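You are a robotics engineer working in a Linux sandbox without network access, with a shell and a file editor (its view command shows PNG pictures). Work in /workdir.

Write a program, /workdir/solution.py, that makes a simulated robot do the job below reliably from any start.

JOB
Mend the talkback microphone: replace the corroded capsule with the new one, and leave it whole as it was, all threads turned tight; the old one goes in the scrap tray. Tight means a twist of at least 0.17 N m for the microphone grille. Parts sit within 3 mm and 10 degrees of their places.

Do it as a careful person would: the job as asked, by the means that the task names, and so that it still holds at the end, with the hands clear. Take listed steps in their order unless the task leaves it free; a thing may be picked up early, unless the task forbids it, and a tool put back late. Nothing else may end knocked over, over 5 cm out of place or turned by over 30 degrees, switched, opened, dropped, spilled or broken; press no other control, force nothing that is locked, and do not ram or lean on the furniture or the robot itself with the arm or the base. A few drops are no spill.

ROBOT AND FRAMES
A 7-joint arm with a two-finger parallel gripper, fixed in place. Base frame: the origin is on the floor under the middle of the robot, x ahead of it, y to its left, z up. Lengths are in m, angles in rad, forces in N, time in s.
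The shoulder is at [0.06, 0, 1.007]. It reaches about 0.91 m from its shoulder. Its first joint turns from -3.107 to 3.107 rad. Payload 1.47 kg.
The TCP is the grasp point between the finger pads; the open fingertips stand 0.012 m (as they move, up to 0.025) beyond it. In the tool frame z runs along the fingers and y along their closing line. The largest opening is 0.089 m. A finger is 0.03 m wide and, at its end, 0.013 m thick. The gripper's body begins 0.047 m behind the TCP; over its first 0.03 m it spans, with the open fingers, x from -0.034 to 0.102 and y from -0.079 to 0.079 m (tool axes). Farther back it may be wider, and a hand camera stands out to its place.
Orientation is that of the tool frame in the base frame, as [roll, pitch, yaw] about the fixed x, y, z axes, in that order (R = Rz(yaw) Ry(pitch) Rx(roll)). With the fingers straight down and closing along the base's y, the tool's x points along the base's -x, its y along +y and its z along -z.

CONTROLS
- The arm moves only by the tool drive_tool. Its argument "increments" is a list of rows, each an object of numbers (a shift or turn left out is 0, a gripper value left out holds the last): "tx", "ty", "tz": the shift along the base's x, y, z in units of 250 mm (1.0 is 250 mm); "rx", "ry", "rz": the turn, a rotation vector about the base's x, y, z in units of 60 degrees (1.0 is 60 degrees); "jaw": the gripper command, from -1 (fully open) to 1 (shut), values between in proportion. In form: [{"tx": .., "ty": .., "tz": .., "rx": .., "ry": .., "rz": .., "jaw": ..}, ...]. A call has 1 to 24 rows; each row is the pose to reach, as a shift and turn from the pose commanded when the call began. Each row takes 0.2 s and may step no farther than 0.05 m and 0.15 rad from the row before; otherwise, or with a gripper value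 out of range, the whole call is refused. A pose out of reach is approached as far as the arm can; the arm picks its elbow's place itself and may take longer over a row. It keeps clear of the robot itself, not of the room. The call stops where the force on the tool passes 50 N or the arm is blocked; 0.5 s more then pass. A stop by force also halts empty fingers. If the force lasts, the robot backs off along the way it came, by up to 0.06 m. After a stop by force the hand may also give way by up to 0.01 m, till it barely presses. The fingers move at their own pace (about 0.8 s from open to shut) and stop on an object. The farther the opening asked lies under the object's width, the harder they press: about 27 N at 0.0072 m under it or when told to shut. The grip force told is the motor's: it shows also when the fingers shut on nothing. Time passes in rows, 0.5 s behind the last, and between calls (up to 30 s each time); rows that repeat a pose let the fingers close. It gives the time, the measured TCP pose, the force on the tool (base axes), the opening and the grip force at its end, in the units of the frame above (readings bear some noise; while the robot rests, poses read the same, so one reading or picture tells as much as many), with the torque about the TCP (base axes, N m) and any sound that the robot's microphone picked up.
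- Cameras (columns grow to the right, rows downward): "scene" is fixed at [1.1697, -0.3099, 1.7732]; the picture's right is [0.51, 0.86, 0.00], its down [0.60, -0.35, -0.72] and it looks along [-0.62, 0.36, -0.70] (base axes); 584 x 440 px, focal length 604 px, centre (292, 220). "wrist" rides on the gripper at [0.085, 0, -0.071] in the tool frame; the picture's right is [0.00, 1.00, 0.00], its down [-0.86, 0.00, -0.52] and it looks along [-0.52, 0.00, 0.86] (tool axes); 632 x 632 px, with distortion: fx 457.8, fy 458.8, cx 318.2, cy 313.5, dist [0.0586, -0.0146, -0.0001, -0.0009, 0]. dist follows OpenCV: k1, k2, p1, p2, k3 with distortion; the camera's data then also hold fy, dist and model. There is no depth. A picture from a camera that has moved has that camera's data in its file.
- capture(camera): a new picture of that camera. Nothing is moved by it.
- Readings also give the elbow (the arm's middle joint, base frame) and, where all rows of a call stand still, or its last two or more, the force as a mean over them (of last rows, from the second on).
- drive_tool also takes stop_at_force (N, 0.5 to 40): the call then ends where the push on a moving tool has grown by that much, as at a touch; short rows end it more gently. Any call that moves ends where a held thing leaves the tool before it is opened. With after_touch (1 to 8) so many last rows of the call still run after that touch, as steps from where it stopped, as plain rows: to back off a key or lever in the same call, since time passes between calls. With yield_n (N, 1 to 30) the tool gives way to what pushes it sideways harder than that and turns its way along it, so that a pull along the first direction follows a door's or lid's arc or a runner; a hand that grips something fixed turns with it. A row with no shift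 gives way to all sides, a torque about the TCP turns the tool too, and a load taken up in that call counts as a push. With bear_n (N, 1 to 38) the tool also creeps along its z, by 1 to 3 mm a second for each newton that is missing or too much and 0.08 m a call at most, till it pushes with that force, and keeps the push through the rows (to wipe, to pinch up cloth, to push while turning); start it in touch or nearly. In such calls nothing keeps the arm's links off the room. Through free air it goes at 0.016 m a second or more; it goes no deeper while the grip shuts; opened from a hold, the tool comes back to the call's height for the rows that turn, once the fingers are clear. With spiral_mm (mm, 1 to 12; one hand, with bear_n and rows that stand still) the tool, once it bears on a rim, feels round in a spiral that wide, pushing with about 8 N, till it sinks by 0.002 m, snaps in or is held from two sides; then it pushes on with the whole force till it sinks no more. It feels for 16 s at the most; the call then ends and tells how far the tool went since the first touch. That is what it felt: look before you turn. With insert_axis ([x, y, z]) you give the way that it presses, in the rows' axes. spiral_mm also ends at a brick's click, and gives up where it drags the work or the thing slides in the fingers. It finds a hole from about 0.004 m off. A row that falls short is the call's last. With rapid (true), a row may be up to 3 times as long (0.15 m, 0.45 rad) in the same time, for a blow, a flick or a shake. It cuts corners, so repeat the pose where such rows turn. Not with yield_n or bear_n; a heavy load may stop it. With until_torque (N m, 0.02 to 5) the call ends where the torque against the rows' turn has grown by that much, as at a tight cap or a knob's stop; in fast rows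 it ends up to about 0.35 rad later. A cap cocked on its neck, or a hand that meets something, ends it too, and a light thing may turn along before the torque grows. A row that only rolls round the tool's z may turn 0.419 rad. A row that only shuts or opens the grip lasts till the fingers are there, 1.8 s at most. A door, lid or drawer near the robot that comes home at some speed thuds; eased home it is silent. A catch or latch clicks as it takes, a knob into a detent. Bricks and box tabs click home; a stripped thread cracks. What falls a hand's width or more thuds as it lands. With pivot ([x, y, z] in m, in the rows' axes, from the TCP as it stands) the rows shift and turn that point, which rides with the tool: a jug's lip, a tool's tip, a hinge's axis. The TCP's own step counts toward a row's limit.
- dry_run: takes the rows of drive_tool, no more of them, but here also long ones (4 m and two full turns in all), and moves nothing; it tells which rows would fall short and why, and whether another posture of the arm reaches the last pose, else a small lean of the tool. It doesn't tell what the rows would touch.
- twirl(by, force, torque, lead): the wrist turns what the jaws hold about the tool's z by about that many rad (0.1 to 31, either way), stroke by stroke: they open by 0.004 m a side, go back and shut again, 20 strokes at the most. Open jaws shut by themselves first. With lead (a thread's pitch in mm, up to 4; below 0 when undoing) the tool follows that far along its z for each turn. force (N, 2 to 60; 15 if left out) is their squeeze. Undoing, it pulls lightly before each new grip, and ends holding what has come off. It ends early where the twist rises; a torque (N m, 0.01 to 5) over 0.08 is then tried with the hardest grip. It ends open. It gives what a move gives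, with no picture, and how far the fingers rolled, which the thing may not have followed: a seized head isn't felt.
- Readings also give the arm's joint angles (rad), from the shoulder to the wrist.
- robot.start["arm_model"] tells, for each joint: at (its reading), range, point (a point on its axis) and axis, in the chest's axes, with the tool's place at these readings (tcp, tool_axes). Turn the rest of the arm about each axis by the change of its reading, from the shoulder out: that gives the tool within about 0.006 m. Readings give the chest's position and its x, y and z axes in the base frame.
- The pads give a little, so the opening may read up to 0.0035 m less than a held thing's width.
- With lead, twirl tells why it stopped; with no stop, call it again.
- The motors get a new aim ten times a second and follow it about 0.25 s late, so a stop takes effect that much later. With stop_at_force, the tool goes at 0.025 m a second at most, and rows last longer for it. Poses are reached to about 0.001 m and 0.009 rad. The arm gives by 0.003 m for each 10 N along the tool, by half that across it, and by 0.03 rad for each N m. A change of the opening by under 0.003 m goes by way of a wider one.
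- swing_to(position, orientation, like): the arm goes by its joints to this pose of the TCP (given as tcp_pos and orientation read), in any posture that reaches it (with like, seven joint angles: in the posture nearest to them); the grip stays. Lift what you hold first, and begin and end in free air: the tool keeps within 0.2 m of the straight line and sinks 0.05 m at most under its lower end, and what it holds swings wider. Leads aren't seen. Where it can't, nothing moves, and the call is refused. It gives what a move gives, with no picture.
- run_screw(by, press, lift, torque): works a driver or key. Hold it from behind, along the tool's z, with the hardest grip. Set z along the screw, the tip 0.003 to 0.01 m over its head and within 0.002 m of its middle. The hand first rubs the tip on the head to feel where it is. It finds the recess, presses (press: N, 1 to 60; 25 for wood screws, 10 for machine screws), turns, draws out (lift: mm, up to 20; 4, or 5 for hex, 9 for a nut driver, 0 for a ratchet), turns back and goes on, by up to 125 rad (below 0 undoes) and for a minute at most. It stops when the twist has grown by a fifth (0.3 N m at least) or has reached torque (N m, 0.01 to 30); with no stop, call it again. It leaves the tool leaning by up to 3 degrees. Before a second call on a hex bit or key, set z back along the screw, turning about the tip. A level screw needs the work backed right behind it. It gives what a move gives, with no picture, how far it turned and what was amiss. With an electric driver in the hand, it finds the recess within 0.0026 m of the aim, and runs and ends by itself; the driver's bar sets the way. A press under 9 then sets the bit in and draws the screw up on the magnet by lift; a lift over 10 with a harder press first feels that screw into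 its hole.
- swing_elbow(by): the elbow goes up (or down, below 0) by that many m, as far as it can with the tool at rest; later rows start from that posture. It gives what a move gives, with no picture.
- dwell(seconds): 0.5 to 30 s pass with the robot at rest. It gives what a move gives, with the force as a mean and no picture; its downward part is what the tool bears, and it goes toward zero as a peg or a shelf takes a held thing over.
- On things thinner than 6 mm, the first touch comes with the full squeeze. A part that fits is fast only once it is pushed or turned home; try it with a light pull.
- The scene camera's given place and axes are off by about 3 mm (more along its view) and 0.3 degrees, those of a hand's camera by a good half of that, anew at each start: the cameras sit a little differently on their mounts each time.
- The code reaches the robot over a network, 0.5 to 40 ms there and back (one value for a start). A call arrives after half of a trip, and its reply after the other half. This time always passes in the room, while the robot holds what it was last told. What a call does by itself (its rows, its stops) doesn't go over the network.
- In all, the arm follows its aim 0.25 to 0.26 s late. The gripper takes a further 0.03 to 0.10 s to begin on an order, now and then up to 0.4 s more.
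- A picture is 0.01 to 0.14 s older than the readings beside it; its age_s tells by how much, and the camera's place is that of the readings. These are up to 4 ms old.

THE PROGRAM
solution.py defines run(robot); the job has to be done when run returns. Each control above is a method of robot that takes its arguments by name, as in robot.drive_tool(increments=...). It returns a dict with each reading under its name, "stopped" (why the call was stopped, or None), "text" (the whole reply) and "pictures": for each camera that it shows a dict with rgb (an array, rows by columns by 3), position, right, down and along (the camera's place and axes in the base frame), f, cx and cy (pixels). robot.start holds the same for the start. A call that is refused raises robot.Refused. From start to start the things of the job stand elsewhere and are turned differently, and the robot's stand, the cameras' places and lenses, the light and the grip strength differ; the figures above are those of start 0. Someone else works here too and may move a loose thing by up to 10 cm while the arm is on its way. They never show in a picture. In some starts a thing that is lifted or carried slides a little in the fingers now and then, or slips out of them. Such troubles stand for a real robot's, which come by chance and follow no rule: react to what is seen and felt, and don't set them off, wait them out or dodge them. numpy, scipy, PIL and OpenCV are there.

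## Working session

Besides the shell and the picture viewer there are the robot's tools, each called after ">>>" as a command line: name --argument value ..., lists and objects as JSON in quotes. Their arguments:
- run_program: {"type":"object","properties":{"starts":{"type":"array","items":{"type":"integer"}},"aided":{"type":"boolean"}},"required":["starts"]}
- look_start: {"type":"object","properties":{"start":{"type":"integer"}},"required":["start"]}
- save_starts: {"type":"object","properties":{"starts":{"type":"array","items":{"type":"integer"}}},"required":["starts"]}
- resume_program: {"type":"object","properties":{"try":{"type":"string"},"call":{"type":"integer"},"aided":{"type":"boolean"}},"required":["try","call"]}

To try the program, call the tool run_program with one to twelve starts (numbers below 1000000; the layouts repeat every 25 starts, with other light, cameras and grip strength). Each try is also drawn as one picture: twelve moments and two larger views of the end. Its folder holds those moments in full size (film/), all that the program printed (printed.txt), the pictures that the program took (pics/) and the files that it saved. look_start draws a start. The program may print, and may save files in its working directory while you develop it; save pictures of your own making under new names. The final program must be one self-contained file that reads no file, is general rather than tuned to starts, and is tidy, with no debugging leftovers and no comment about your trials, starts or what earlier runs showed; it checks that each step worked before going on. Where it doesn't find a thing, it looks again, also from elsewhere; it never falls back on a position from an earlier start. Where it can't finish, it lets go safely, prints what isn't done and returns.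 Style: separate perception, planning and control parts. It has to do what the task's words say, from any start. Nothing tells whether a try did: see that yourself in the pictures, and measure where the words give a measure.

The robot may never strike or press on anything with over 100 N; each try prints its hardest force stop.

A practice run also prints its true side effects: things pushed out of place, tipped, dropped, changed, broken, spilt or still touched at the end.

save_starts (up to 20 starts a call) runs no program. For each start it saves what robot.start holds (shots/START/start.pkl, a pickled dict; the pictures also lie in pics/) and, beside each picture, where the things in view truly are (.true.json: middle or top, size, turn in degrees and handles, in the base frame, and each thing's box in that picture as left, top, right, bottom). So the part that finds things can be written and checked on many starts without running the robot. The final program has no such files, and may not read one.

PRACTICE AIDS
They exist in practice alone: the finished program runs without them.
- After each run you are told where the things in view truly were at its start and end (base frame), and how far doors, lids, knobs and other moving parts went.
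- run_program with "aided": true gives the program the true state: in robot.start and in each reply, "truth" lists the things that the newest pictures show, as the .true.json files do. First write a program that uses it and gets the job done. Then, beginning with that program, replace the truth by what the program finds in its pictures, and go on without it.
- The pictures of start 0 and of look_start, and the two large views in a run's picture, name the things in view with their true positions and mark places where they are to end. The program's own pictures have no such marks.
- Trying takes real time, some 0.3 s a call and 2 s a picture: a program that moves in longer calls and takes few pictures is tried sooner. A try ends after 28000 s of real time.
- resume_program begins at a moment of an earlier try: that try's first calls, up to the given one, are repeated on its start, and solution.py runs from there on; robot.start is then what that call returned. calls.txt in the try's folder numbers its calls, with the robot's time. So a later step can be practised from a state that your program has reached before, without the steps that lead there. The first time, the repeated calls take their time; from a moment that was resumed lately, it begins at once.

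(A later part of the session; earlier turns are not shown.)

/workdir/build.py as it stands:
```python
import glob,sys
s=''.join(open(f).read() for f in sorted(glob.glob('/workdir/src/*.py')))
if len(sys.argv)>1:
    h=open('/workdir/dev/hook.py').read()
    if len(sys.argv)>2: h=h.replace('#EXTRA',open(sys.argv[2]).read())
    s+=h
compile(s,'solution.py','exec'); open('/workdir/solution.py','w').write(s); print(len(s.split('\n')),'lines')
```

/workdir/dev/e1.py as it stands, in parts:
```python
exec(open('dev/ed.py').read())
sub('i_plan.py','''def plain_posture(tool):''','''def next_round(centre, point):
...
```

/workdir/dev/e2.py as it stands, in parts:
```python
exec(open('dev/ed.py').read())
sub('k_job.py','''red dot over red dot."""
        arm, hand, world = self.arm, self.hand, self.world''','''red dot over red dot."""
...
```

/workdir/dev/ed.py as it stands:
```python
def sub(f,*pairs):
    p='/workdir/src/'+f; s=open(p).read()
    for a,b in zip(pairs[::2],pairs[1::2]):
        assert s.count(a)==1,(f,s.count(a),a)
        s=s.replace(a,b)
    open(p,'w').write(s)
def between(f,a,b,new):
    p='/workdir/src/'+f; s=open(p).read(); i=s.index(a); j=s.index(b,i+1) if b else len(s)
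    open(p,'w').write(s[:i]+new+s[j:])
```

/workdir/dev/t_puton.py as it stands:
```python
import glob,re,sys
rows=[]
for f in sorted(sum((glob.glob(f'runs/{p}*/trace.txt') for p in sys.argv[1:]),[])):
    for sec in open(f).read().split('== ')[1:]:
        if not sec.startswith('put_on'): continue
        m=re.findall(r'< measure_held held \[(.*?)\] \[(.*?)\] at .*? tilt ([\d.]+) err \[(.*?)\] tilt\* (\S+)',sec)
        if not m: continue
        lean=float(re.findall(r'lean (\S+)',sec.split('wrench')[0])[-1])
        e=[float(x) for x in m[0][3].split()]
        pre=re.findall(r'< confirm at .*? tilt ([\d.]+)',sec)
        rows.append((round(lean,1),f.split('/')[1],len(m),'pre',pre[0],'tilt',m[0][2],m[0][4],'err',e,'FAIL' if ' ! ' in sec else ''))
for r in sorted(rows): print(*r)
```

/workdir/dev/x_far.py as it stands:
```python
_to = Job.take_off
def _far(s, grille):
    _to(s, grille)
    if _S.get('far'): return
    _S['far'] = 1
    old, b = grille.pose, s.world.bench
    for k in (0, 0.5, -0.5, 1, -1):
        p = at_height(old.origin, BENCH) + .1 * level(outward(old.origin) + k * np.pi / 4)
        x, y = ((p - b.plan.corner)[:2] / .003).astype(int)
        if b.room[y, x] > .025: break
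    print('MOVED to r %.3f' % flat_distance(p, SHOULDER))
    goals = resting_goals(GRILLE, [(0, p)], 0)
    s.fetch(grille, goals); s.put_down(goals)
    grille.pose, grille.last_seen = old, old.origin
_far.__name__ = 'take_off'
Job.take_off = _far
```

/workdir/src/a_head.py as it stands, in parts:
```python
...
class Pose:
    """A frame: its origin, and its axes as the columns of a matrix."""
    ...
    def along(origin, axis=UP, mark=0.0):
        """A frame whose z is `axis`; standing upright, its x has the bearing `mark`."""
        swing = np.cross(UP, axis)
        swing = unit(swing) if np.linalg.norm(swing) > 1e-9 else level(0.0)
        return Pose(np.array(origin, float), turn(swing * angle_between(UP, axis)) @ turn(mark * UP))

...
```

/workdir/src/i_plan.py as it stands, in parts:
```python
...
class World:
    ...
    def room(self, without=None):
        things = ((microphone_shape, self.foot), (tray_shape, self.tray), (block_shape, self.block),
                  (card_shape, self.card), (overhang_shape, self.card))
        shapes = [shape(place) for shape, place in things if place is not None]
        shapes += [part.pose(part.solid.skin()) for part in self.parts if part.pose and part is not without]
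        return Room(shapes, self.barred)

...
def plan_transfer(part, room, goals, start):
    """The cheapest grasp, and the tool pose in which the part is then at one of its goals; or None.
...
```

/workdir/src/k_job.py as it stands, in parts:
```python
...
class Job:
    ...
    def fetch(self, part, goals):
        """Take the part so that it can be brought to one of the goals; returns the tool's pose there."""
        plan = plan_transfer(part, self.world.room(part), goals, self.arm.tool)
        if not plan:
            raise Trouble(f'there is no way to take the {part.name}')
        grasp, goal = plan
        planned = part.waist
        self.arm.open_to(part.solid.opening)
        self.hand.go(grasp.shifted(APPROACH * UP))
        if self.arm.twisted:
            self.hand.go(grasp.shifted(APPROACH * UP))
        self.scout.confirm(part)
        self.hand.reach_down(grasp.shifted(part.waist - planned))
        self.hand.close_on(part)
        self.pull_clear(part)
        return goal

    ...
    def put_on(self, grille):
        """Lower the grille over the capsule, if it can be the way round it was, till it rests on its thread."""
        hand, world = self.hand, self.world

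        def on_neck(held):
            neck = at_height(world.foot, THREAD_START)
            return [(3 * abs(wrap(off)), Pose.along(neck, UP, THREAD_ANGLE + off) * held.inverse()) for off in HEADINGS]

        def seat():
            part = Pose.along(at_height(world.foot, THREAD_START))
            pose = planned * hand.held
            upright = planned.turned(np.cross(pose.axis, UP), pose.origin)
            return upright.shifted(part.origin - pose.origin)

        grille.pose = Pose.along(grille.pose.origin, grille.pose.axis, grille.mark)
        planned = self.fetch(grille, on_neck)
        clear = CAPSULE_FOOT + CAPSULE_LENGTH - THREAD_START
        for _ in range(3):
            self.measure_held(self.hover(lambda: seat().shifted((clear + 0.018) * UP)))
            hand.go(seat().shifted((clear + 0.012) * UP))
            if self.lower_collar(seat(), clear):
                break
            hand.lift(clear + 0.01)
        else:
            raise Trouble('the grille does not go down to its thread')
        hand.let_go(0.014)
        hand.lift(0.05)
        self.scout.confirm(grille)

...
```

```bash
cd /workdir; cat > dev/e5.py <<'EOF'
exec(open('dev/ed.py').read())
sub('k_job.py', """        grille.pose = Pose.along(grille.pose.origin, grille.pose.axis, grille.mark)
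        planned =""", """        planned =""",
"""        plan = plan_transfer(part, self.world.room(part), goals, self.arm.tool)
        if not plan:
""", """        if part is self.world.grille and part.pose.tilt < 0.2:
            part.pose = Pose.along(part.pose.origin, part.pose.axis, part.mark)
        plan = plan_transfer(part, self.world.room(part), goals, self.arm.tool)
        if not plan:
""")
EOF
python3 dev/e5.py; for r in 048 049; do grep -n '< confirm\|==\| ! ' runs/${r}_start17/trace.txt | cut -c1-150 | head -12; echo; done; python3 dev/t_puton.py 049
```

```text
1:== survey
20:== take_off grille
72: < confirm at [666. 364. 760.] tilt 0.6 err [ 0.4 -0.4  0.4] tilt* 0 dyaw 169
78: < confirm at [666. 364. 760.] tilt 0.5 err [ 0.6 -0.4  0.5] tilt* 0 dyaw 169
91: < confirm at [753. 416. 760.] tilt 0.4 err [ 0.6 -0.1  0.5] tilt* 0 dyaw 169
92:== scrap corroded capsule
103: < confirm at [627. 269. 857.] tilt 0.2 err [ 0.7 -0.4 -0.1] tilt* 0 dyaw 170
122: < confirm at [577. 111. 764.] tilt 0.1 err [ 0.3 -0.   0.7] tilt* 0 dyaw 170
123:== plug_in new capsule
151: < confirm at [577. 397. 767.] tilt 0.0 err [-0.4 -0.3  1.1] tilt* 0 dyaw -0
204: < confirm at [626. 269. 858.] tilt 0.0 err [ 0.  -0.   0.3] tilt* 0 dyaw -0
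205:== put_on grille

1:== survey
20:== take_off grille
66: < confirm at [531. 309. 760.] tilt 0.6 err [ 0.2 -0.   0.4] tilt* 0 dyaw 167
69:== scrap corroded capsule
80: < confirm at [627. 269. 857.] tilt 0.2 err [ 0.7  0.3 -0.1] tilt* 0 dyaw 170
100: < confirm at [577. 112. 764.] tilt 0.1 err [0.2 0.1 0.4] tilt* 0 dyaw 170
101:== plug_in new capsule
129: < confirm at [577. 397. 766.] tilt 0.0 err [-0.2 -0.4  0.5] tilt* 0 dyaw -0
165: < confirm at [626. 269. 857.] tilt 0.0 err [ 0.4  0.2 -0.1] tilt* 0 dyaw -0
166:== put_on grille
173: < confirm at [531. 309. 760.] tilt 0.8 err [ 0.7 -0.2  0.4] tilt* 0 dyaw 167
202: < confirm at [627. 269. 857.] tilt 0.6 err [ 0.7 -0.2  0.7] tilt* 0 dyaw 177

-0.0 049_start16 1 pre 0.3 tilt 0.6 1 err [0.2, 0.3, 0.1] 
0.0 049_start17 1 pre 0.8 tilt 0.7 0 err [0.2, 0.0, -0.2] 
-0.0 049_start2 1 pre 0.5 tilt 1.0 2 err [-0.6, -0.0, -0.1] 
0.0 049_start7 1 pre 0.4 tilt 0.5 1 err [-0.1, -0.7, 0.1] 
```

```bash
cd /workdir; python3 build.py dev dev/x_far.py
```

```text
2276 lines
```

>>> run_program --starts '[2,42,18]' --aided true

```text
start 2: the program ran to its end; ended at 485 s after 333 calls; force stops 0; side effects: none; picture: runs/050_start2/film.png
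truly, at the start (base frame, m): talkback microphone middle [0.317, 0.573, 0.812], turned -42.0 degrees; new capsule middle [0.182, 0.634, 0.786], turned -38.0 degrees; microphone grille middle [0.317, 0.573, 0.884], turned -42.0 degrees; talk scrap top [0.382, 0.442, 0.764], turned -56.0 degrees
truly, at the end (base frame, m): talkback microphone middle [0.317, 0.573, 0.812], turned -43.0 degrees; microphone grille middle [0.317, 0.573, 0.884], turned -34.0 degrees; corroded capsule middle [0.385, 0.442, 0.784], turned -123.0 degrees; talk scrap top [0.382, 0.443, 0.764], turned -56.0 degrees; scrap tray middle [0.382, 0.443, 0.773], turned -56.0 degrees; white capsule block middle [0.182, 0.634, 0.767], turned -58.0 degrees; tester key middle [0.476, 0.78, 0.782], slid to -0.0 (shut 0.0, open 0.002); battery tester middle [0.467, 0.806, 0.775], turned 45.0 degrees; duster middle [0.58, 0.639, 0.76]; charger switch middle [0.319, 0.923, 0.789], turned to -12.0 degrees (shut -12.0, open 12.0)
truly, parts that move: tester key slides from 0 (shut) to 2 (open) mm: -0 at the start, -0 to -0 on the way, -0 at the end; charger switch turns from -12 (shut) to 12 (open) degrees: -12 at the start, -12 to -12 on the way, -12 at the end; spring contact slides from 0 (shut) to 3 (open) mm: -0 at the start, -0 to -0 on the way, -0 at the end
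MOVED to r 0.802
Trouble: the grille is not where it was
Done; the grille is tight at 0.24 N m.
surve take_ scrap plug_ put_o searc stand put_o screw T 0.24 turned 18.6 sim 485 cpu 14 pics 29

start 42: the program ran to its end; ended at 362 s after 248 calls; force stops 0; side effects: none; picture: runs/050_start42/film.png
truly, at the start (base frame, m): talkback microphone middle [0.626, 0.269, 0.812], turned -80.0 degrees; new capsule middle [0.577, 0.397, 0.786], turned -64.0 degrees; microphone grille middle [0.626, 0.269, 0.884], turned -80.0 degrees; talk scrap top [0.575, 0.109, 0.764], turned -82.0 degrees
truly, at the end (base frame, m): talkback microphone middle [0.627, 0.269, 0.812], turned -80.0 degrees; microphone grille middle [0.627, 0.269, 0.884], turned -74.0 degrees; corroded capsule middle [0.577, 0.111, 0.784], turned -156.0 degrees; talk scrap top [0.576, 0.109, 0.764], turned -82.0 degrees; white capsule block middle [0.577, 0.396, 0.767], turned -84.0 degrees; scrap tray middle [0.576, 0.109, 0.773], turned -82.0 degrees; duster middle [0.862, 0.142, 0.76]
truly, parts that move: tester key slides from 0 (shut) to 2 (open) mm: -0 at the start, -0 to -0 on the way, -0 at the end; charger switch turns from -12 (shut) to 12 (open) degrees: -12 at the start, -12 to -12 on the way, -12 at the end
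MOVED to r 0.639
Trouble: there is no way to take the grille
Done; the grille is tight at 0.27 N m.
surve take_ scrap plug_ put_o screw T 0.27 turned 18.6 sim 362 cpu 8 pics 21

start 18: the program ran to its end; ended at 507 s after 324 calls; force stops 0; side effects: none; picture: runs/050_start18/film.png
truly, at the start (base frame, m): talkback microphone middle [0.641, -0.324, 0.812], turned -132.0 degrees; new capsule middle [0.822, -0.289, 0.786], turned -80.0 degrees; microphone grille middle [0.641, -0.324, 0.884], turned -132.0 degrees; talk scrap top [0.522, -0.437, 0.764], turned -130.0 degrees; scrap tray middle [0.522, -0.437, 0.773], turned -130.0 degrees
truly, at the end (base frame, m): talkback microphone middle [0.642, -0.325, 0.812], turned -132.0 degrees; microphone grille middle [0.642, -0.325, 0.884], turned -128.0 degrees; corroded capsule middle [0.523, -0.438, 0.784], turned -152.0 degrees; talk scrap top [0.522, -0.437, 0.764], turned -130.0 degrees; scrap tray middle [0.522, -0.437, 0.773], turned -130.0 degrees; white capsule block middle [0.822, -0.289, 0.767], turned -100.0 degrees; tester key middle [0.886, -0.511, 0.782], slid to -0.0 (shut 0.0, open 0.002); duster middle [0.745, -0.615, 0.76]; battery tester middle [0.912, -0.502, 0.775], turned -45.0 degrees
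truly, parts that move: tester key slides from 0 (shut) to 2 (open) mm: -0 at the start, -0 to -0 on the way, -0 at the end; charger switch turns from -12 (shut) to 12 (open) degrees: -12 at the start, -12 to -12 on the way, -12 at the end; spring contact slides from 0 (shut) to 3 (open) mm: -0 at the start, -0 to -0 on the way, -0 at the end
MOVED to r 0.781
Trouble: the grille is not where it was
Done; the grille is tight at 0.26 N m.
surve take_ scrap plug_ put_o searc stand put_o screw T 0.26 turned 18.7 sim 507 cpu 15 pics 29
```

```bash
cd /workdir; python3 build.py; grep -c 'DEV HOOK\|FORCED\|truth\|open(' solution.py; python3 dev/lint.py | head -4; cp solution.py dev/solution_051.py; md5sum solution.py
```

```text
2197 lines
0
unused []
long []
trail [] blank3 []
[(20, '# The bench and the parts.  Heights on a part count from its own foot.'), (49, '# The robot.'), (54, 'EASY_REACH = 0.71  # how far from the shoulder the fingers can stand upright on the bench'), (56, 'SLIDE = 0.022  # how far a held part may slide in the fingers'), (174, '# Perception'), (900, '# Planning'), (1289, '# Control'), (1857, '# The job'), (1944, '# Taking and putting down.'), (1999, '# The steps of the repair.')]
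d15d6aa1b8c6e1d065b2c9b2b9ffcd88  solution.py
```

>>> run_program --starts '[60008,61009,62010,63011,64013,65014,66015,67017,68019,69020,70022,71023]'

```text
start 60008: the program ran to its end; ended at 394 s after 278 calls; force stops 0; side effects: none; picture: runs/051_start60008/film.png
truly, at the start (base frame, m): talkback microphone middle [0.611, 0.255, 0.812], turned -96.0 degrees; new capsule middle [0.585, 0.425, 0.786], turned -97.0 degrees; microphone grille middle [0.611, 0.255, 0.884], turned -96.0 degrees; talk scrap top [0.596, 0.111, 0.764], turned -87.0 degrees; scrap tray middle [0.596, 0.111, 0.773], turned -87.0 degrees; white capsule block middle [0.585, 0.425, 0.767], turned -117.0 degrees
truly, at the end (base frame, m): talkback microphone middle [0.611, 0.255, 0.812], turned -96.0 degrees; microphone grille middle [0.611, 0.255, 0.884], turned -99.0 degrees; corroded capsule middle [0.599, 0.115, 0.784], turned -105.0 degrees; talk scrap top [0.596, 0.111, 0.764], turned -87.0 degrees; scrap tray middle [0.596, 0.111, 0.773], turned -87.0 degrees; white capsule block middle [0.585, 0.426, 0.767], turned -117.0 degrees; tester key middle [0.938, 0.315, 0.782], slid to -0.0 (shut 0.0, open 0.002); duster middle [0.912, 0.142, 0.76]; battery tester middle [0.95, 0.34, 0.775], turned 0.0 degrees
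truly, parts that move: tester key slides from 0 (shut) to 2 (open) mm: -0 at the start, -0 to -0 on the way, -0 at the end; charger switch turns from -12 (shut) to 12 (open) degrees: -12 at the start, -12 to -12 on the way, -12 at the end
Done; the grille is tight at 0.25 N m.

start 61009: the program ran to its end; ended at 364 s after 250 calls; force stops 0; side effects: none; picture: runs/051_start61009/film.png
truly, at the start (base frame, m): talkback microphone middle [0.547, 0.263, 0.812], turned -92.0 degrees; new capsule middle [0.489, 0.398, 0.786], turned -69.0 degrees; microphone grille middle [0.547, 0.263, 0.884], turned -92.0 degrees; talk scrap top [0.513, 0.089, 0.764], turned -80.0 degrees; scrap tray middle [0.513, 0.089, 0.773], turned -80.0 degrees; white capsule block middle [0.489, 0.398, 0.767], turned -89.0 degrees
truly, at the end (base frame, m): talkback microphone middle [0.547, 0.263, 0.812], turned -92.0 degrees; microphone grille middle [0.547, 0.263, 0.884], turned -94.0 degrees; corroded capsule middle [0.516, 0.093, 0.784], turned -91.0 degrees; talk scrap top [0.513, 0.089, 0.764], turned -80.0 degrees; white capsule block middle [0.489, 0.398, 0.767], turned -89.0 degrees; scrap tray middle [0.513, 0.089, 0.773], turned -80.0 degrees; duster middle [0.812, 0.142, 0.76]
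truly, parts that move: tester key slides from 0 (shut) to 2 (open) mm: -0 at the start, -0 to -0 on the way, -0 at the end; charger switch turns from -12 (shut) to 12 (open) degrees: -12 at the start, -12 to -12 on the way, -12 at the end; spring contact slides from 0 (shut) to 3 (open) mm: -0 at the start, -0 to -0 on the way, -0 at the end
Done; the grille is tight at 0.27 N m.

start 62010: the program ran to its end; ended at 390 s after 281 calls; force stops 0; side effects: none; picture: runs/051_start62010/film.png
truly, at the start (base frame, m): talkback microphone middle [0.234, 0.518, 0.812], turned -26.0 degrees; new capsule middle [0.136, 0.677, 0.786], turned -24.0 degrees; microphone grille middle [0.234, 0.518, 0.884], turned -26.0 degrees; talk scrap top [0.352, 0.392, 0.764], turned -36.0 degrees; scrap tray middle [0.352, 0.392, 0.773], turned -36.0 degrees
truly, at the end (base frame, m): talkback microphone middle [0.234, 0.518, 0.812], turned -26.0 degrees; microphone grille middle [0.234, 0.518, 0.884], turned -28.0 degrees; corroded capsule middle [0.355, 0.394, 0.784], turned -16.0 degrees; talk scrap top [0.352, 0.392, 0.764], turned -36.0 degrees; scrap tray middle [0.352, 0.392, 0.773], turned -36.0 degrees; white capsule block middle [0.136, 0.677, 0.767], turned -44.0 degrees; duster middle [0.509, 0.639, 0.76]
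truly, parts that move: tester key slides from 0 (shut) to 2 (open) mm: -0 at the start, -0 to -0 on the way, -0 at the end; charger switch turns from -12 (shut) to 12 (open) degrees: -12 at the start, -12 to -12 on the way, -12 at the end
Done; the grille is tight at 0.25 N m.

start 63011: the program ran to its end; ended at 419 s after 292 calls; force stops 0; side effects: none; picture: runs/051_start63011/film.png
truly, at the start (base frame, m): talkback microphone middle [0.583, 0.154, 0.812], turned -85.0 degrees; new capsule middle [0.618, 0.28, 0.786], turned -62.0 degrees; microphone grille middle [0.583, 0.154, 0.884], turned -85.0 degrees; talk scrap top [0.508, -0.026, 0.764], turned -92.0 degrees; white capsule block middle [0.618, 0.28, 0.767], turned -82.0 degrees
truly, at the end (base frame, m): talkback microphone middle [0.584, 0.154, 0.812], turned -85.0 degrees; microphone grille middle [0.584, 0.154, 0.884], turned -80.0 degrees; corroded capsule middle [0.509, -0.023, 0.784], turned -135.0 degrees; talk scrap top [0.508, -0.026, 0.764], turned -92.0 degrees; white capsule block middle [0.618, 0.28, 0.767], turned -82.0 degrees; scrap tray middle [0.508, -0.026, 0.773], turned -92.0 degrees; tester key middle [0.838, 0.215, 0.782], slid to -0.0 (shut 0.0, open 0.002); duster middle [0.812, 0.042, 0.76]; battery tester middle [0.85, 0.24, 0.775], turned 0.0 degrees; charger switch middle [0.828, 0.428, 0.789], turned to -12.0 degrees (shut -12.0, open 12.0)
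truly, parts that move: tester key slides from 0 (shut) to 2 (open) mm: -0 at the start, -0 to -0 on the way, -0 at the end; charger switch turns from -12 (shut) to 12 (open) degrees: -12 at the start, -12 to -12 on the way, -12 at the end; spring contact slides from 0 (shut) to 3 (open) mm: -0 at the start, -0 to -0 on the way, -0 at the end
Trouble: the grille is not where it was
Done; the grille is tight at 0.26 N m.

start 64013: the program ran to its end; ended at 389 s after 274 calls; force stops 0; side effects: none; picture: runs/051_start64013/film.png
truly, at the start (base frame, m): talkback microphone middle [0.567, 0.257, 0.812], turned -78.0 degrees; new capsule middle [0.589, 0.379, 0.786], turned -66.0 degrees; microphone grille middle [0.567, 0.257, 0.884], turned -78.0 degrees; talk scrap top [0.543, 0.079, 0.764], turned -87.0 degrees; scrap tray middle [0.543, 0.079, 0.773], turned -87.0 degrees
truly, at the end (base frame, m): talkback microphone middle [0.567, 0.257, 0.812], turned -78.0 degrees; microphone grille middle [0.567, 0.257, 0.884], turned -70.0 degrees; corroded capsule middle [0.546, 0.081, 0.784], turned -38.0 degrees; talk scrap top [0.543, 0.079, 0.764], turned -87.0 degrees; white capsule block middle [0.589, 0.379, 0.767], turned -86.0 degrees; scrap tray middle [0.543, 0.079, 0.773], turned -87.0 degrees
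truly, parts that move: tester key slides from 0 (shut) to 2 (open) mm: -0 at the start, -0 to -0 on the way, -0 at the end; charger switch turns from -12 (shut) to 12 (open) degrees: -12 at the start, -12 to -12 on the way, -12 at the end
Done; the grille is tight at 0.26 N m.

start 65014: the program ran to its end; ended at 374 s after 255 calls; force stops 0; side effects: none; picture: runs/051_start65014/film.png
truly, at the start (base frame, m): talkback microphone middle [0.659, 0.255, 0.812], turned -82.0 degrees; new capsule middle [0.59, 0.418, 0.786], turned -103.0 degrees; microphone grille middle [0.659, 0.255, 0.884], turned -82.0 degrees; talk scrap top [0.596, 0.068, 0.764], turned -91.0 degrees; white capsule block middle [0.59, 0.418, 0.767], turned -123.0 degrees
truly, at the end (base frame, m): talkback microphone middle [0.659, 0.255, 0.812], turned -82.0 degrees; microphone grille middle [0.659, 0.255, 0.884], turned -77.0 degrees; corroded capsule middle [0.599, 0.069, 0.784], turned -92.0 degrees; talk scrap top [0.596, 0.068, 0.764], turned -91.0 degrees; white capsule block middle [0.59, 0.418, 0.767], turned -123.0 degrees; scrap tray middle [0.596, 0.068, 0.773], turned -91.0 degrees; tester key middle [0.938, 0.315, 0.782], slid to -0.0 (shut 0.0, open 0.002); duster middle [0.912, 0.142, 0.76]; battery tester middle [0.95, 0.34, 0.775], turned 0.0 degrees; charger switch middle [0.928, 0.528, 0.789], turned to -12.0 degrees (shut -12.0, open 12.0)
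truly, parts that move: tester key slides from 0 (shut) to 2 (open) mm: -0 at the start, -0 to -0 on the way, -0 at the end; charger switch turns from -12 (shut) to 12 (open) degrees: -12 at the start, -12 to -12 on the way, -12 at the end; spring contact slides from 0 (shut) to 3 (open) mm: -0 at the start, -0 to -0 on the way, -0 at the end
Done; the grille is tight at 0.30 N m.

start 66015: the program ran to its end; ended at 349 s after 235 calls; force stops 0; side effects: none; picture: runs/051_start66015/film.png
truly, at the start (base frame, m): talkback microphone middle [0.21, 0.531, 0.812], turned -33.0 degrees; new capsule middle [0.151, 0.649, 0.786], turned -14.0 degrees; microphone grille middle [0.21, 0.531, 0.884], turned -33.0 degrees; talk scrap top [0.346, 0.398, 0.764], turned -30.0 degrees; scrap tray middle [0.346, 0.398, 0.773], turned -30.0 degrees; white capsule block middle [0.151, 0.649, 0.767], turned -34.0 degrees
truly, at the end (base frame, m): talkback microphone middle [0.21, 0.531, 0.812], turned -33.0 degrees; microphone grille middle [0.21, 0.531, 0.884], turned -32.0 degrees; corroded capsule middle [0.349, 0.4, 0.784], turned -42.0 degrees; talk scrap top [0.346, 0.399, 0.764], turned -30.0 degrees; white capsule block middle [0.151, 0.649, 0.767], turned -34.0 degrees; scrap tray middle [0.346, 0.399, 0.773], turned -30.0 degrees; tester key middle [0.405, 0.78, 0.782], slid to -0.0 (shut 0.0, open 0.002); duster middle [0.509, 0.639, 0.76]; battery tester middle [0.396, 0.806, 0.775], turned 45.0 degrees; charger switch middle [0.248, 0.923, 0.789], turned to -12.0 degrees (shut -12.0, open 12.0)
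truly, parts that move: spring contact slides from 0 (shut) to 3 (open) mm: -0 at the start, -0 to -0 on the way, -0 at the end; tester key slides from 0 (shut) to 2 (open) mm: -0 at the start, -0 to -0 on the way, -0 at the end; charger switch turns from -12 (shut) to 12 (open) degrees: -12 at the start, -12 to -12 on the way, -12 at the end
Done; the grille is tight at 0.27 N m.

start 67017: the program ran to its end; ended at 344 s after 222 calls; force stops 0; side effects: none; picture: runs/051_start67017/film.png
truly, at the start (base frame, m): talkback microphone middle [0.626, 0.269, 0.812], turned -80.0 degrees; new capsule middle [0.577, 0.397, 0.786], turned -64.0 degrees; microphone grille middle [0.626, 0.269, 0.884], turned -80.0 degrees; talk scrap top [0.575, 0.109, 0.764], turned -82.0 degrees
truly, at the end (base frame, m): talkback microphone middle [0.626, 0.269, 0.812], turned -80.0 degrees; microphone grille middle [0.626, 0.269, 0.884], turned -72.0 degrees; corroded capsule middle [0.577, 0.113, 0.784], turned -80.0 degrees; talk scrap top [0.576, 0.109, 0.764], turned -82.0 degrees; white capsule block middle [0.577, 0.397, 0.767], turned -84.0 degrees; scrap tray middle [0.576, 0.109, 0.773], turned -82.0 degrees; tester key middle [0.888, 0.315, 0.782], slid to -0.0 (shut 0.0, open 0.002); duster middle [0.862, 0.142, 0.76]; battery tester middle [0.9, 0.34, 0.775], turned 0.0 degrees; charger switch middle [0.878, 0.528, 0.789], turned to -12.0 degrees (shut -12.0, open 12.0)
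truly, parts that move: tester key slides from 0 (shut) to 2 (open) mm: -0 at the start, -0 to -0 on the way, -0 at the end; charger switch turns from -12 (shut) to 12 (open) degrees: -12 at the start, -12 to -12 on the way, -12 at the end; spring contact slides from 0 (shut) to 3 (open) mm: -0 at the start, -0 to -0 on the way, -0 at the end
Done; the grille is tight at 0.26 N m.

start 68019: the program ran to its end; ended at 379 s after 268 calls; force stops 0; side effects: none; picture: runs/051_start68019/film.png
truly, at the start (base frame, m): talkback microphone middle [0.243, 0.48, 0.812], turned -57.0 degrees; new capsule middle [0.159, 0.613, 0.786], turned 3.0 degrees; microphone grille middle [0.243, 0.48, 0.884], turned -57.0 degrees; talk scrap top [0.319, 0.301, 0.764], turned -53.0 degrees; white capsule block middle [0.159, 0.613, 0.767], turned -17.0 degrees
truly, at the end (base frame, m): talkback microphone middle [0.243, 0.48, 0.812], turned -57.0 degrees; microphone grille middle [0.243, 0.48, 0.884], turned -62.0 degrees; corroded capsule middle [0.319, 0.303, 0.784], turned -62.0 degrees; talk scrap top [0.32, 0.302, 0.764], turned -53.0 degrees; white capsule block middle [0.159, 0.613, 0.767], turned -17.0 degrees; scrap tray middle [0.32, 0.302, 0.773], turned -53.0 degrees; tester key middle [0.405, 0.709, 0.782], slid to -0.0 (shut 0.0, open 0.002); duster middle [0.509, 0.568, 0.76]; battery tester middle [0.396, 0.735, 0.775], turned 45.0 degrees
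truly, parts that move: spring contact slides from 0 (shut) to 3 (open) mm: -0 at the start, -0 to -0 on the way, -0 at the end; tester key slides from 0 (shut) to 2 (open) mm: -0 at the start, -0 to -0 on the way, -0 at the end; charger switch turns from -12 (shut) to 12 (open) degrees: -12 at the start, -12 to -12 on the way, -12 at the end
Done; the grille is tight at 0.27 N m.

start 69020: the program ran to its end; ended at 356 s after 239 calls; force stops 0; side effects: none; picture: runs/051_start69020/film.png
truly, at the start (base frame, m): talkback microphone middle [0.567, 0.269, 0.812], turned -115.0 degrees; new capsule middle [0.531, 0.411, 0.786], turned -45.0 degrees; microphone grille middle [0.567, 0.269, 0.884], turned -115.0 degrees; talk scrap top [0.535, 0.109, 0.764], turned -82.0 degrees; white capsule block middle [0.531, 0.411, 0.767], turned -65.0 degrees; scrap tray middle [0.535, 0.109, 0.773], turned -82.0 degrees
truly, at the end (base frame, m): talkback microphone middle [0.567, 0.269, 0.812], turned -115.0 degrees; microphone grille middle [0.567, 0.269, 0.884], turned -113.0 degrees; corroded capsule middle [0.538, 0.113, 0.784], turned -125.0 degrees; talk scrap top [0.535, 0.11, 0.764], turned -82.0 degrees; white capsule block middle [0.531, 0.411, 0.767], turned -65.0 degrees; scrap tray middle [0.535, 0.11, 0.773], turned -82.0 degrees; tester key middle [0.888, 0.315, 0.782], slid to -0.0 (shut 0.0, open 0.002); duster middle [0.862, 0.142, 0.76]; battery tester middle [0.9, 0.34, 0.775], turned 0.0 degrees; charger switch middle [0.878, 0.528, 0.789], turned to -12.0 degrees (shut -12.0, open 12.0)
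truly, parts that move: spring contact slides from 0 (shut) to 3 (open) mm: -0 at the start, -0 to -0 on the way, -0 at the end; tester key slides from 0 (shut) to 2 (open) mm: -0 at the start, -0 to -0 on the way, -0 at the end; charger switch turns from -12 (shut) to 12 (open) degrees: -12 at the start, -12 to -12 on the way, -12 at the end
Done; the grille is tight at 0.27 N m.

start 70022: the program ran to its end; ended at 357 s after 245 calls; force stops 0; side effects: none; picture: runs/051_start70022/film.png
truly, at the start (base frame, m): talkback microphone middle [0.69, 0.262, 0.812], turned -83.0 degrees; new capsule middle [0.618, 0.415, 0.786], turned -47.0 degrees; microphone grille middle [0.69, 0.262, 0.884], turned -83.0 degrees; talk scrap top [0.625, 0.095, 0.764], turned -68.0 degrees; white capsule block middle [0.618, 0.415, 0.767], turned -67.0 degrees; scrap tray middle [0.625, 0.095, 0.773], turned -68.0 degrees
truly, at the end (base frame, m): talkback microphone middle [0.69, 0.262, 0.812], turned -84.0 degrees; microphone grille middle [0.69, 0.262, 0.884], turned -79.0 degrees; corroded capsule middle [0.626, 0.099, 0.784], turned -103.0 degrees; talk scrap top [0.625, 0.095, 0.764], turned -68.0 degrees; white capsule block middle [0.618, 0.415, 0.767], turned -67.0 degrees; scrap tray middle [0.625, 0.095, 0.773], turned -68.0 degrees; tester key middle [0.938, 0.315, 0.782], slid to -0.0 (shut 0.0, open 0.002); duster middle [0.912, 0.142, 0.76]; battery tester middle [0.95, 0.34, 0.775], turned 0.0 degrees
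truly, parts that move: tester key slides from 0 (shut) to 2 (open) mm: -0 at the start, -0 to -0 on the way, -0 at the end; spring contact slides from 0 (shut) to 3 (open) mm: -0 at the start, -0 to -0 on the way, -0 at the end; charger switch turns from -12 (shut) to 12 (open) degrees: -12 at the start, -12 to -12 on the way, -12 at the end
Done; the grille is tight at 0.27 N m.

start 71023: the program ran to its end; ended at 368 s after 249 calls; force stops 0; side effects: none; picture: runs/051_start71023/film.png
truly, at the start (base frame, m): talkback microphone middle [0.567, 0.166, 0.812], turned -70.0 degrees; new capsule middle [0.623, 0.301, 0.786], turned -79.0 degrees; microphone grille middle [0.567, 0.166, 0.884], turned -70.0 degrees; talk scrap top [0.59, 0.004, 0.764], turned -88.0 degrees; white capsule block middle [0.623, 0.301, 0.767], turned -99.0 degrees
truly, at the end (base frame, m): talkback microphone middle [0.567, 0.167, 0.812], turned -70.0 degrees; microphone grille middle [0.567, 0.167, 0.884], turned -77.0 degrees; corroded capsule middle [0.593, 0.008, 0.784], turned -90.0 degrees; talk scrap top [0.59, 0.004, 0.764], turned -88.0 degrees; white capsule block middle [0.623, 0.301, 0.767], turned -99.0 degrees; scrap tray middle [0.59, 0.004, 0.773], turned -88.0 degrees
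truly, parts that move: tester key slides from 0 (shut) to 2 (open) mm: -0 at the start, -0 to -0 on the way, -0 at the end; charger switch turns from -12 (shut) to 12 (open) degrees: -12 at the start, -12 to -12 on the way, -12 at the end; spring contact slides from 0 (shut) to 3 (open) mm: -0 at the start, -0 to -0 on the way, -0 at the end
Done; the grille is tight at 0.26 N m.
```

View /workdir/runs/051_start63011/film.png

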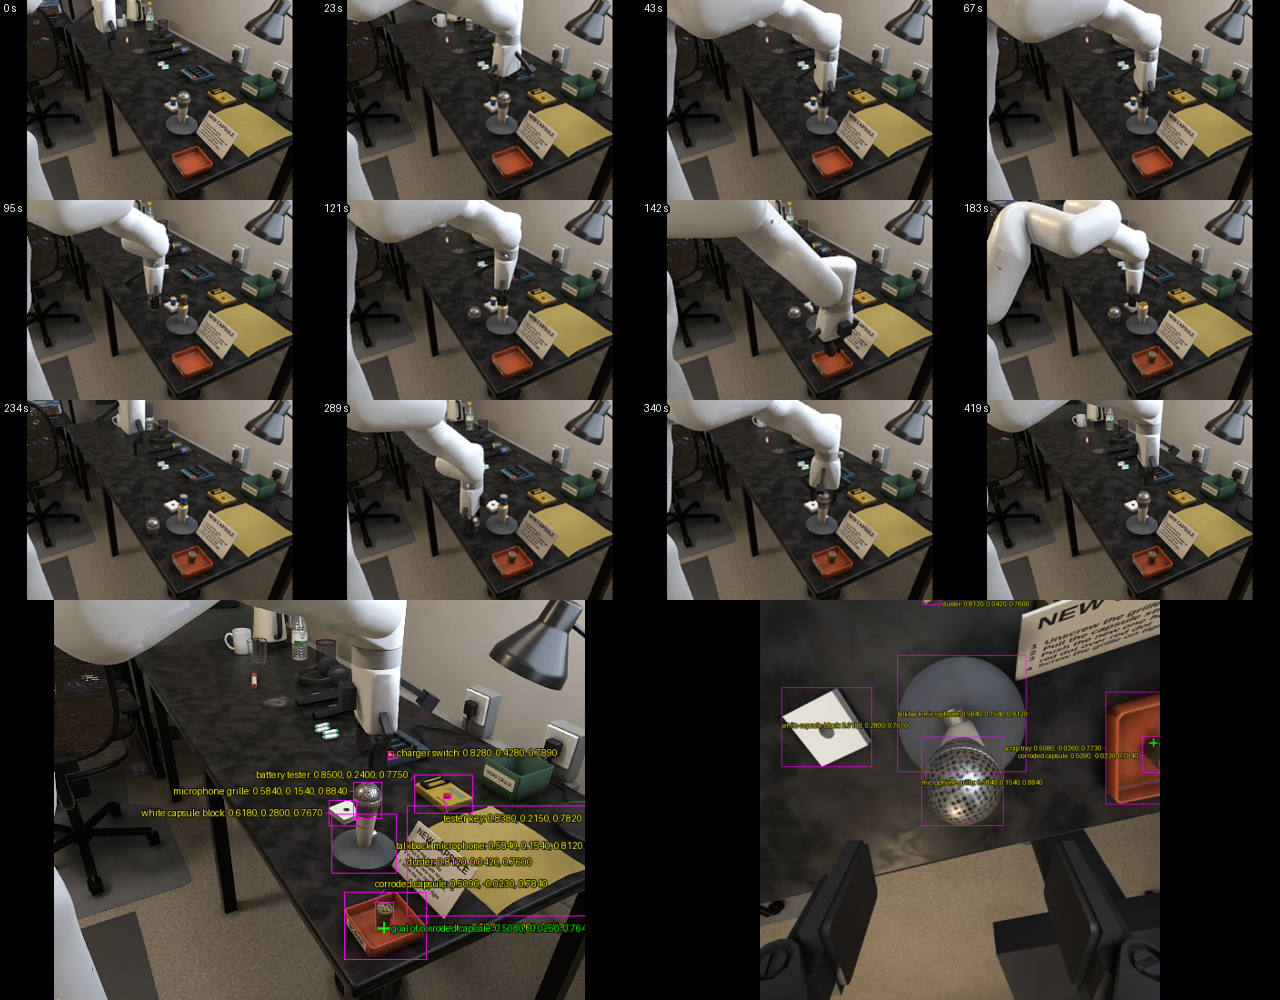

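```bash
cd /workdir; ls runs/051_start63011 runs/051_start63011/pics | head -90 | tr '\n' ' '; echo; grep -c snap runs/051_*/calls.txt; head -5 runs/051_start63011/calls.txt | cut -c1-200
```

```text
runs/051_start63011: calls.txt film film.png pics printed.txt solution.py  runs/051_start63011/pics: 000_scene.json 000_scene.png 000_wrist.json 000_wrist.png 002_scene.json 002_scene.png 006_wrist.json 006_wrist.png 015_wrist.json 015_wrist.png 022_wrist.json 022_wrist.png 028_wrist.json 028_wrist.png 088_wrist.json 088_wrist.png 093_wrist.json 093_wrist.png 100_wrist.json 100_wrist.png 117_wrist.json 117_wrist.png 129_wrist.json 129_wrist.png 134_wrist.json 134_wrist.png 141_wrist.json 141_wrist.png 148_wrist.json 148_wrist.png 155_wrist.json 155_wrist.png 171_wrist.json 171_wrist.png 177_wrist.json 177_wrist.png 185_wrist.json 185_wrist.png 193_wrist.json 193_wrist.png 201_wrist.json 201_wrist.png 210_wrist.json 210_wrist.png 218_wrist.json 218_wrist.png 223_wrist.json 223_wrist.png 231_wrist.json 231_wrist.png 244_wrist.json 244_wrist.png 258_wrist.json 258_wrist.png 329_wrist.json 329_wrist.png 
runs/051_start60008/calls.txt:0
runs/051_start61009/calls.txt:0
runs/051_start62010/calls.txt:0
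runs/051_start63011/calls.txt:0
runs/051_start64013/calls.txt:0
runs/051_start65014/calls.txt:0
runs/051_start66015/calls.txt:0
runs/051_start67017/calls.txt:0
runs/051_start68019/calls.txt:0
runs/051_start69020/calls.txt:0
runs/051_start70022/calls.txt:0
runs/051_start71023/calls.txt:0
1 0.8 s drive_tool
2 0.8 s capture
3 2.2 s swing_to
4 3.2 s dwell
5 4.2 s dwell
```

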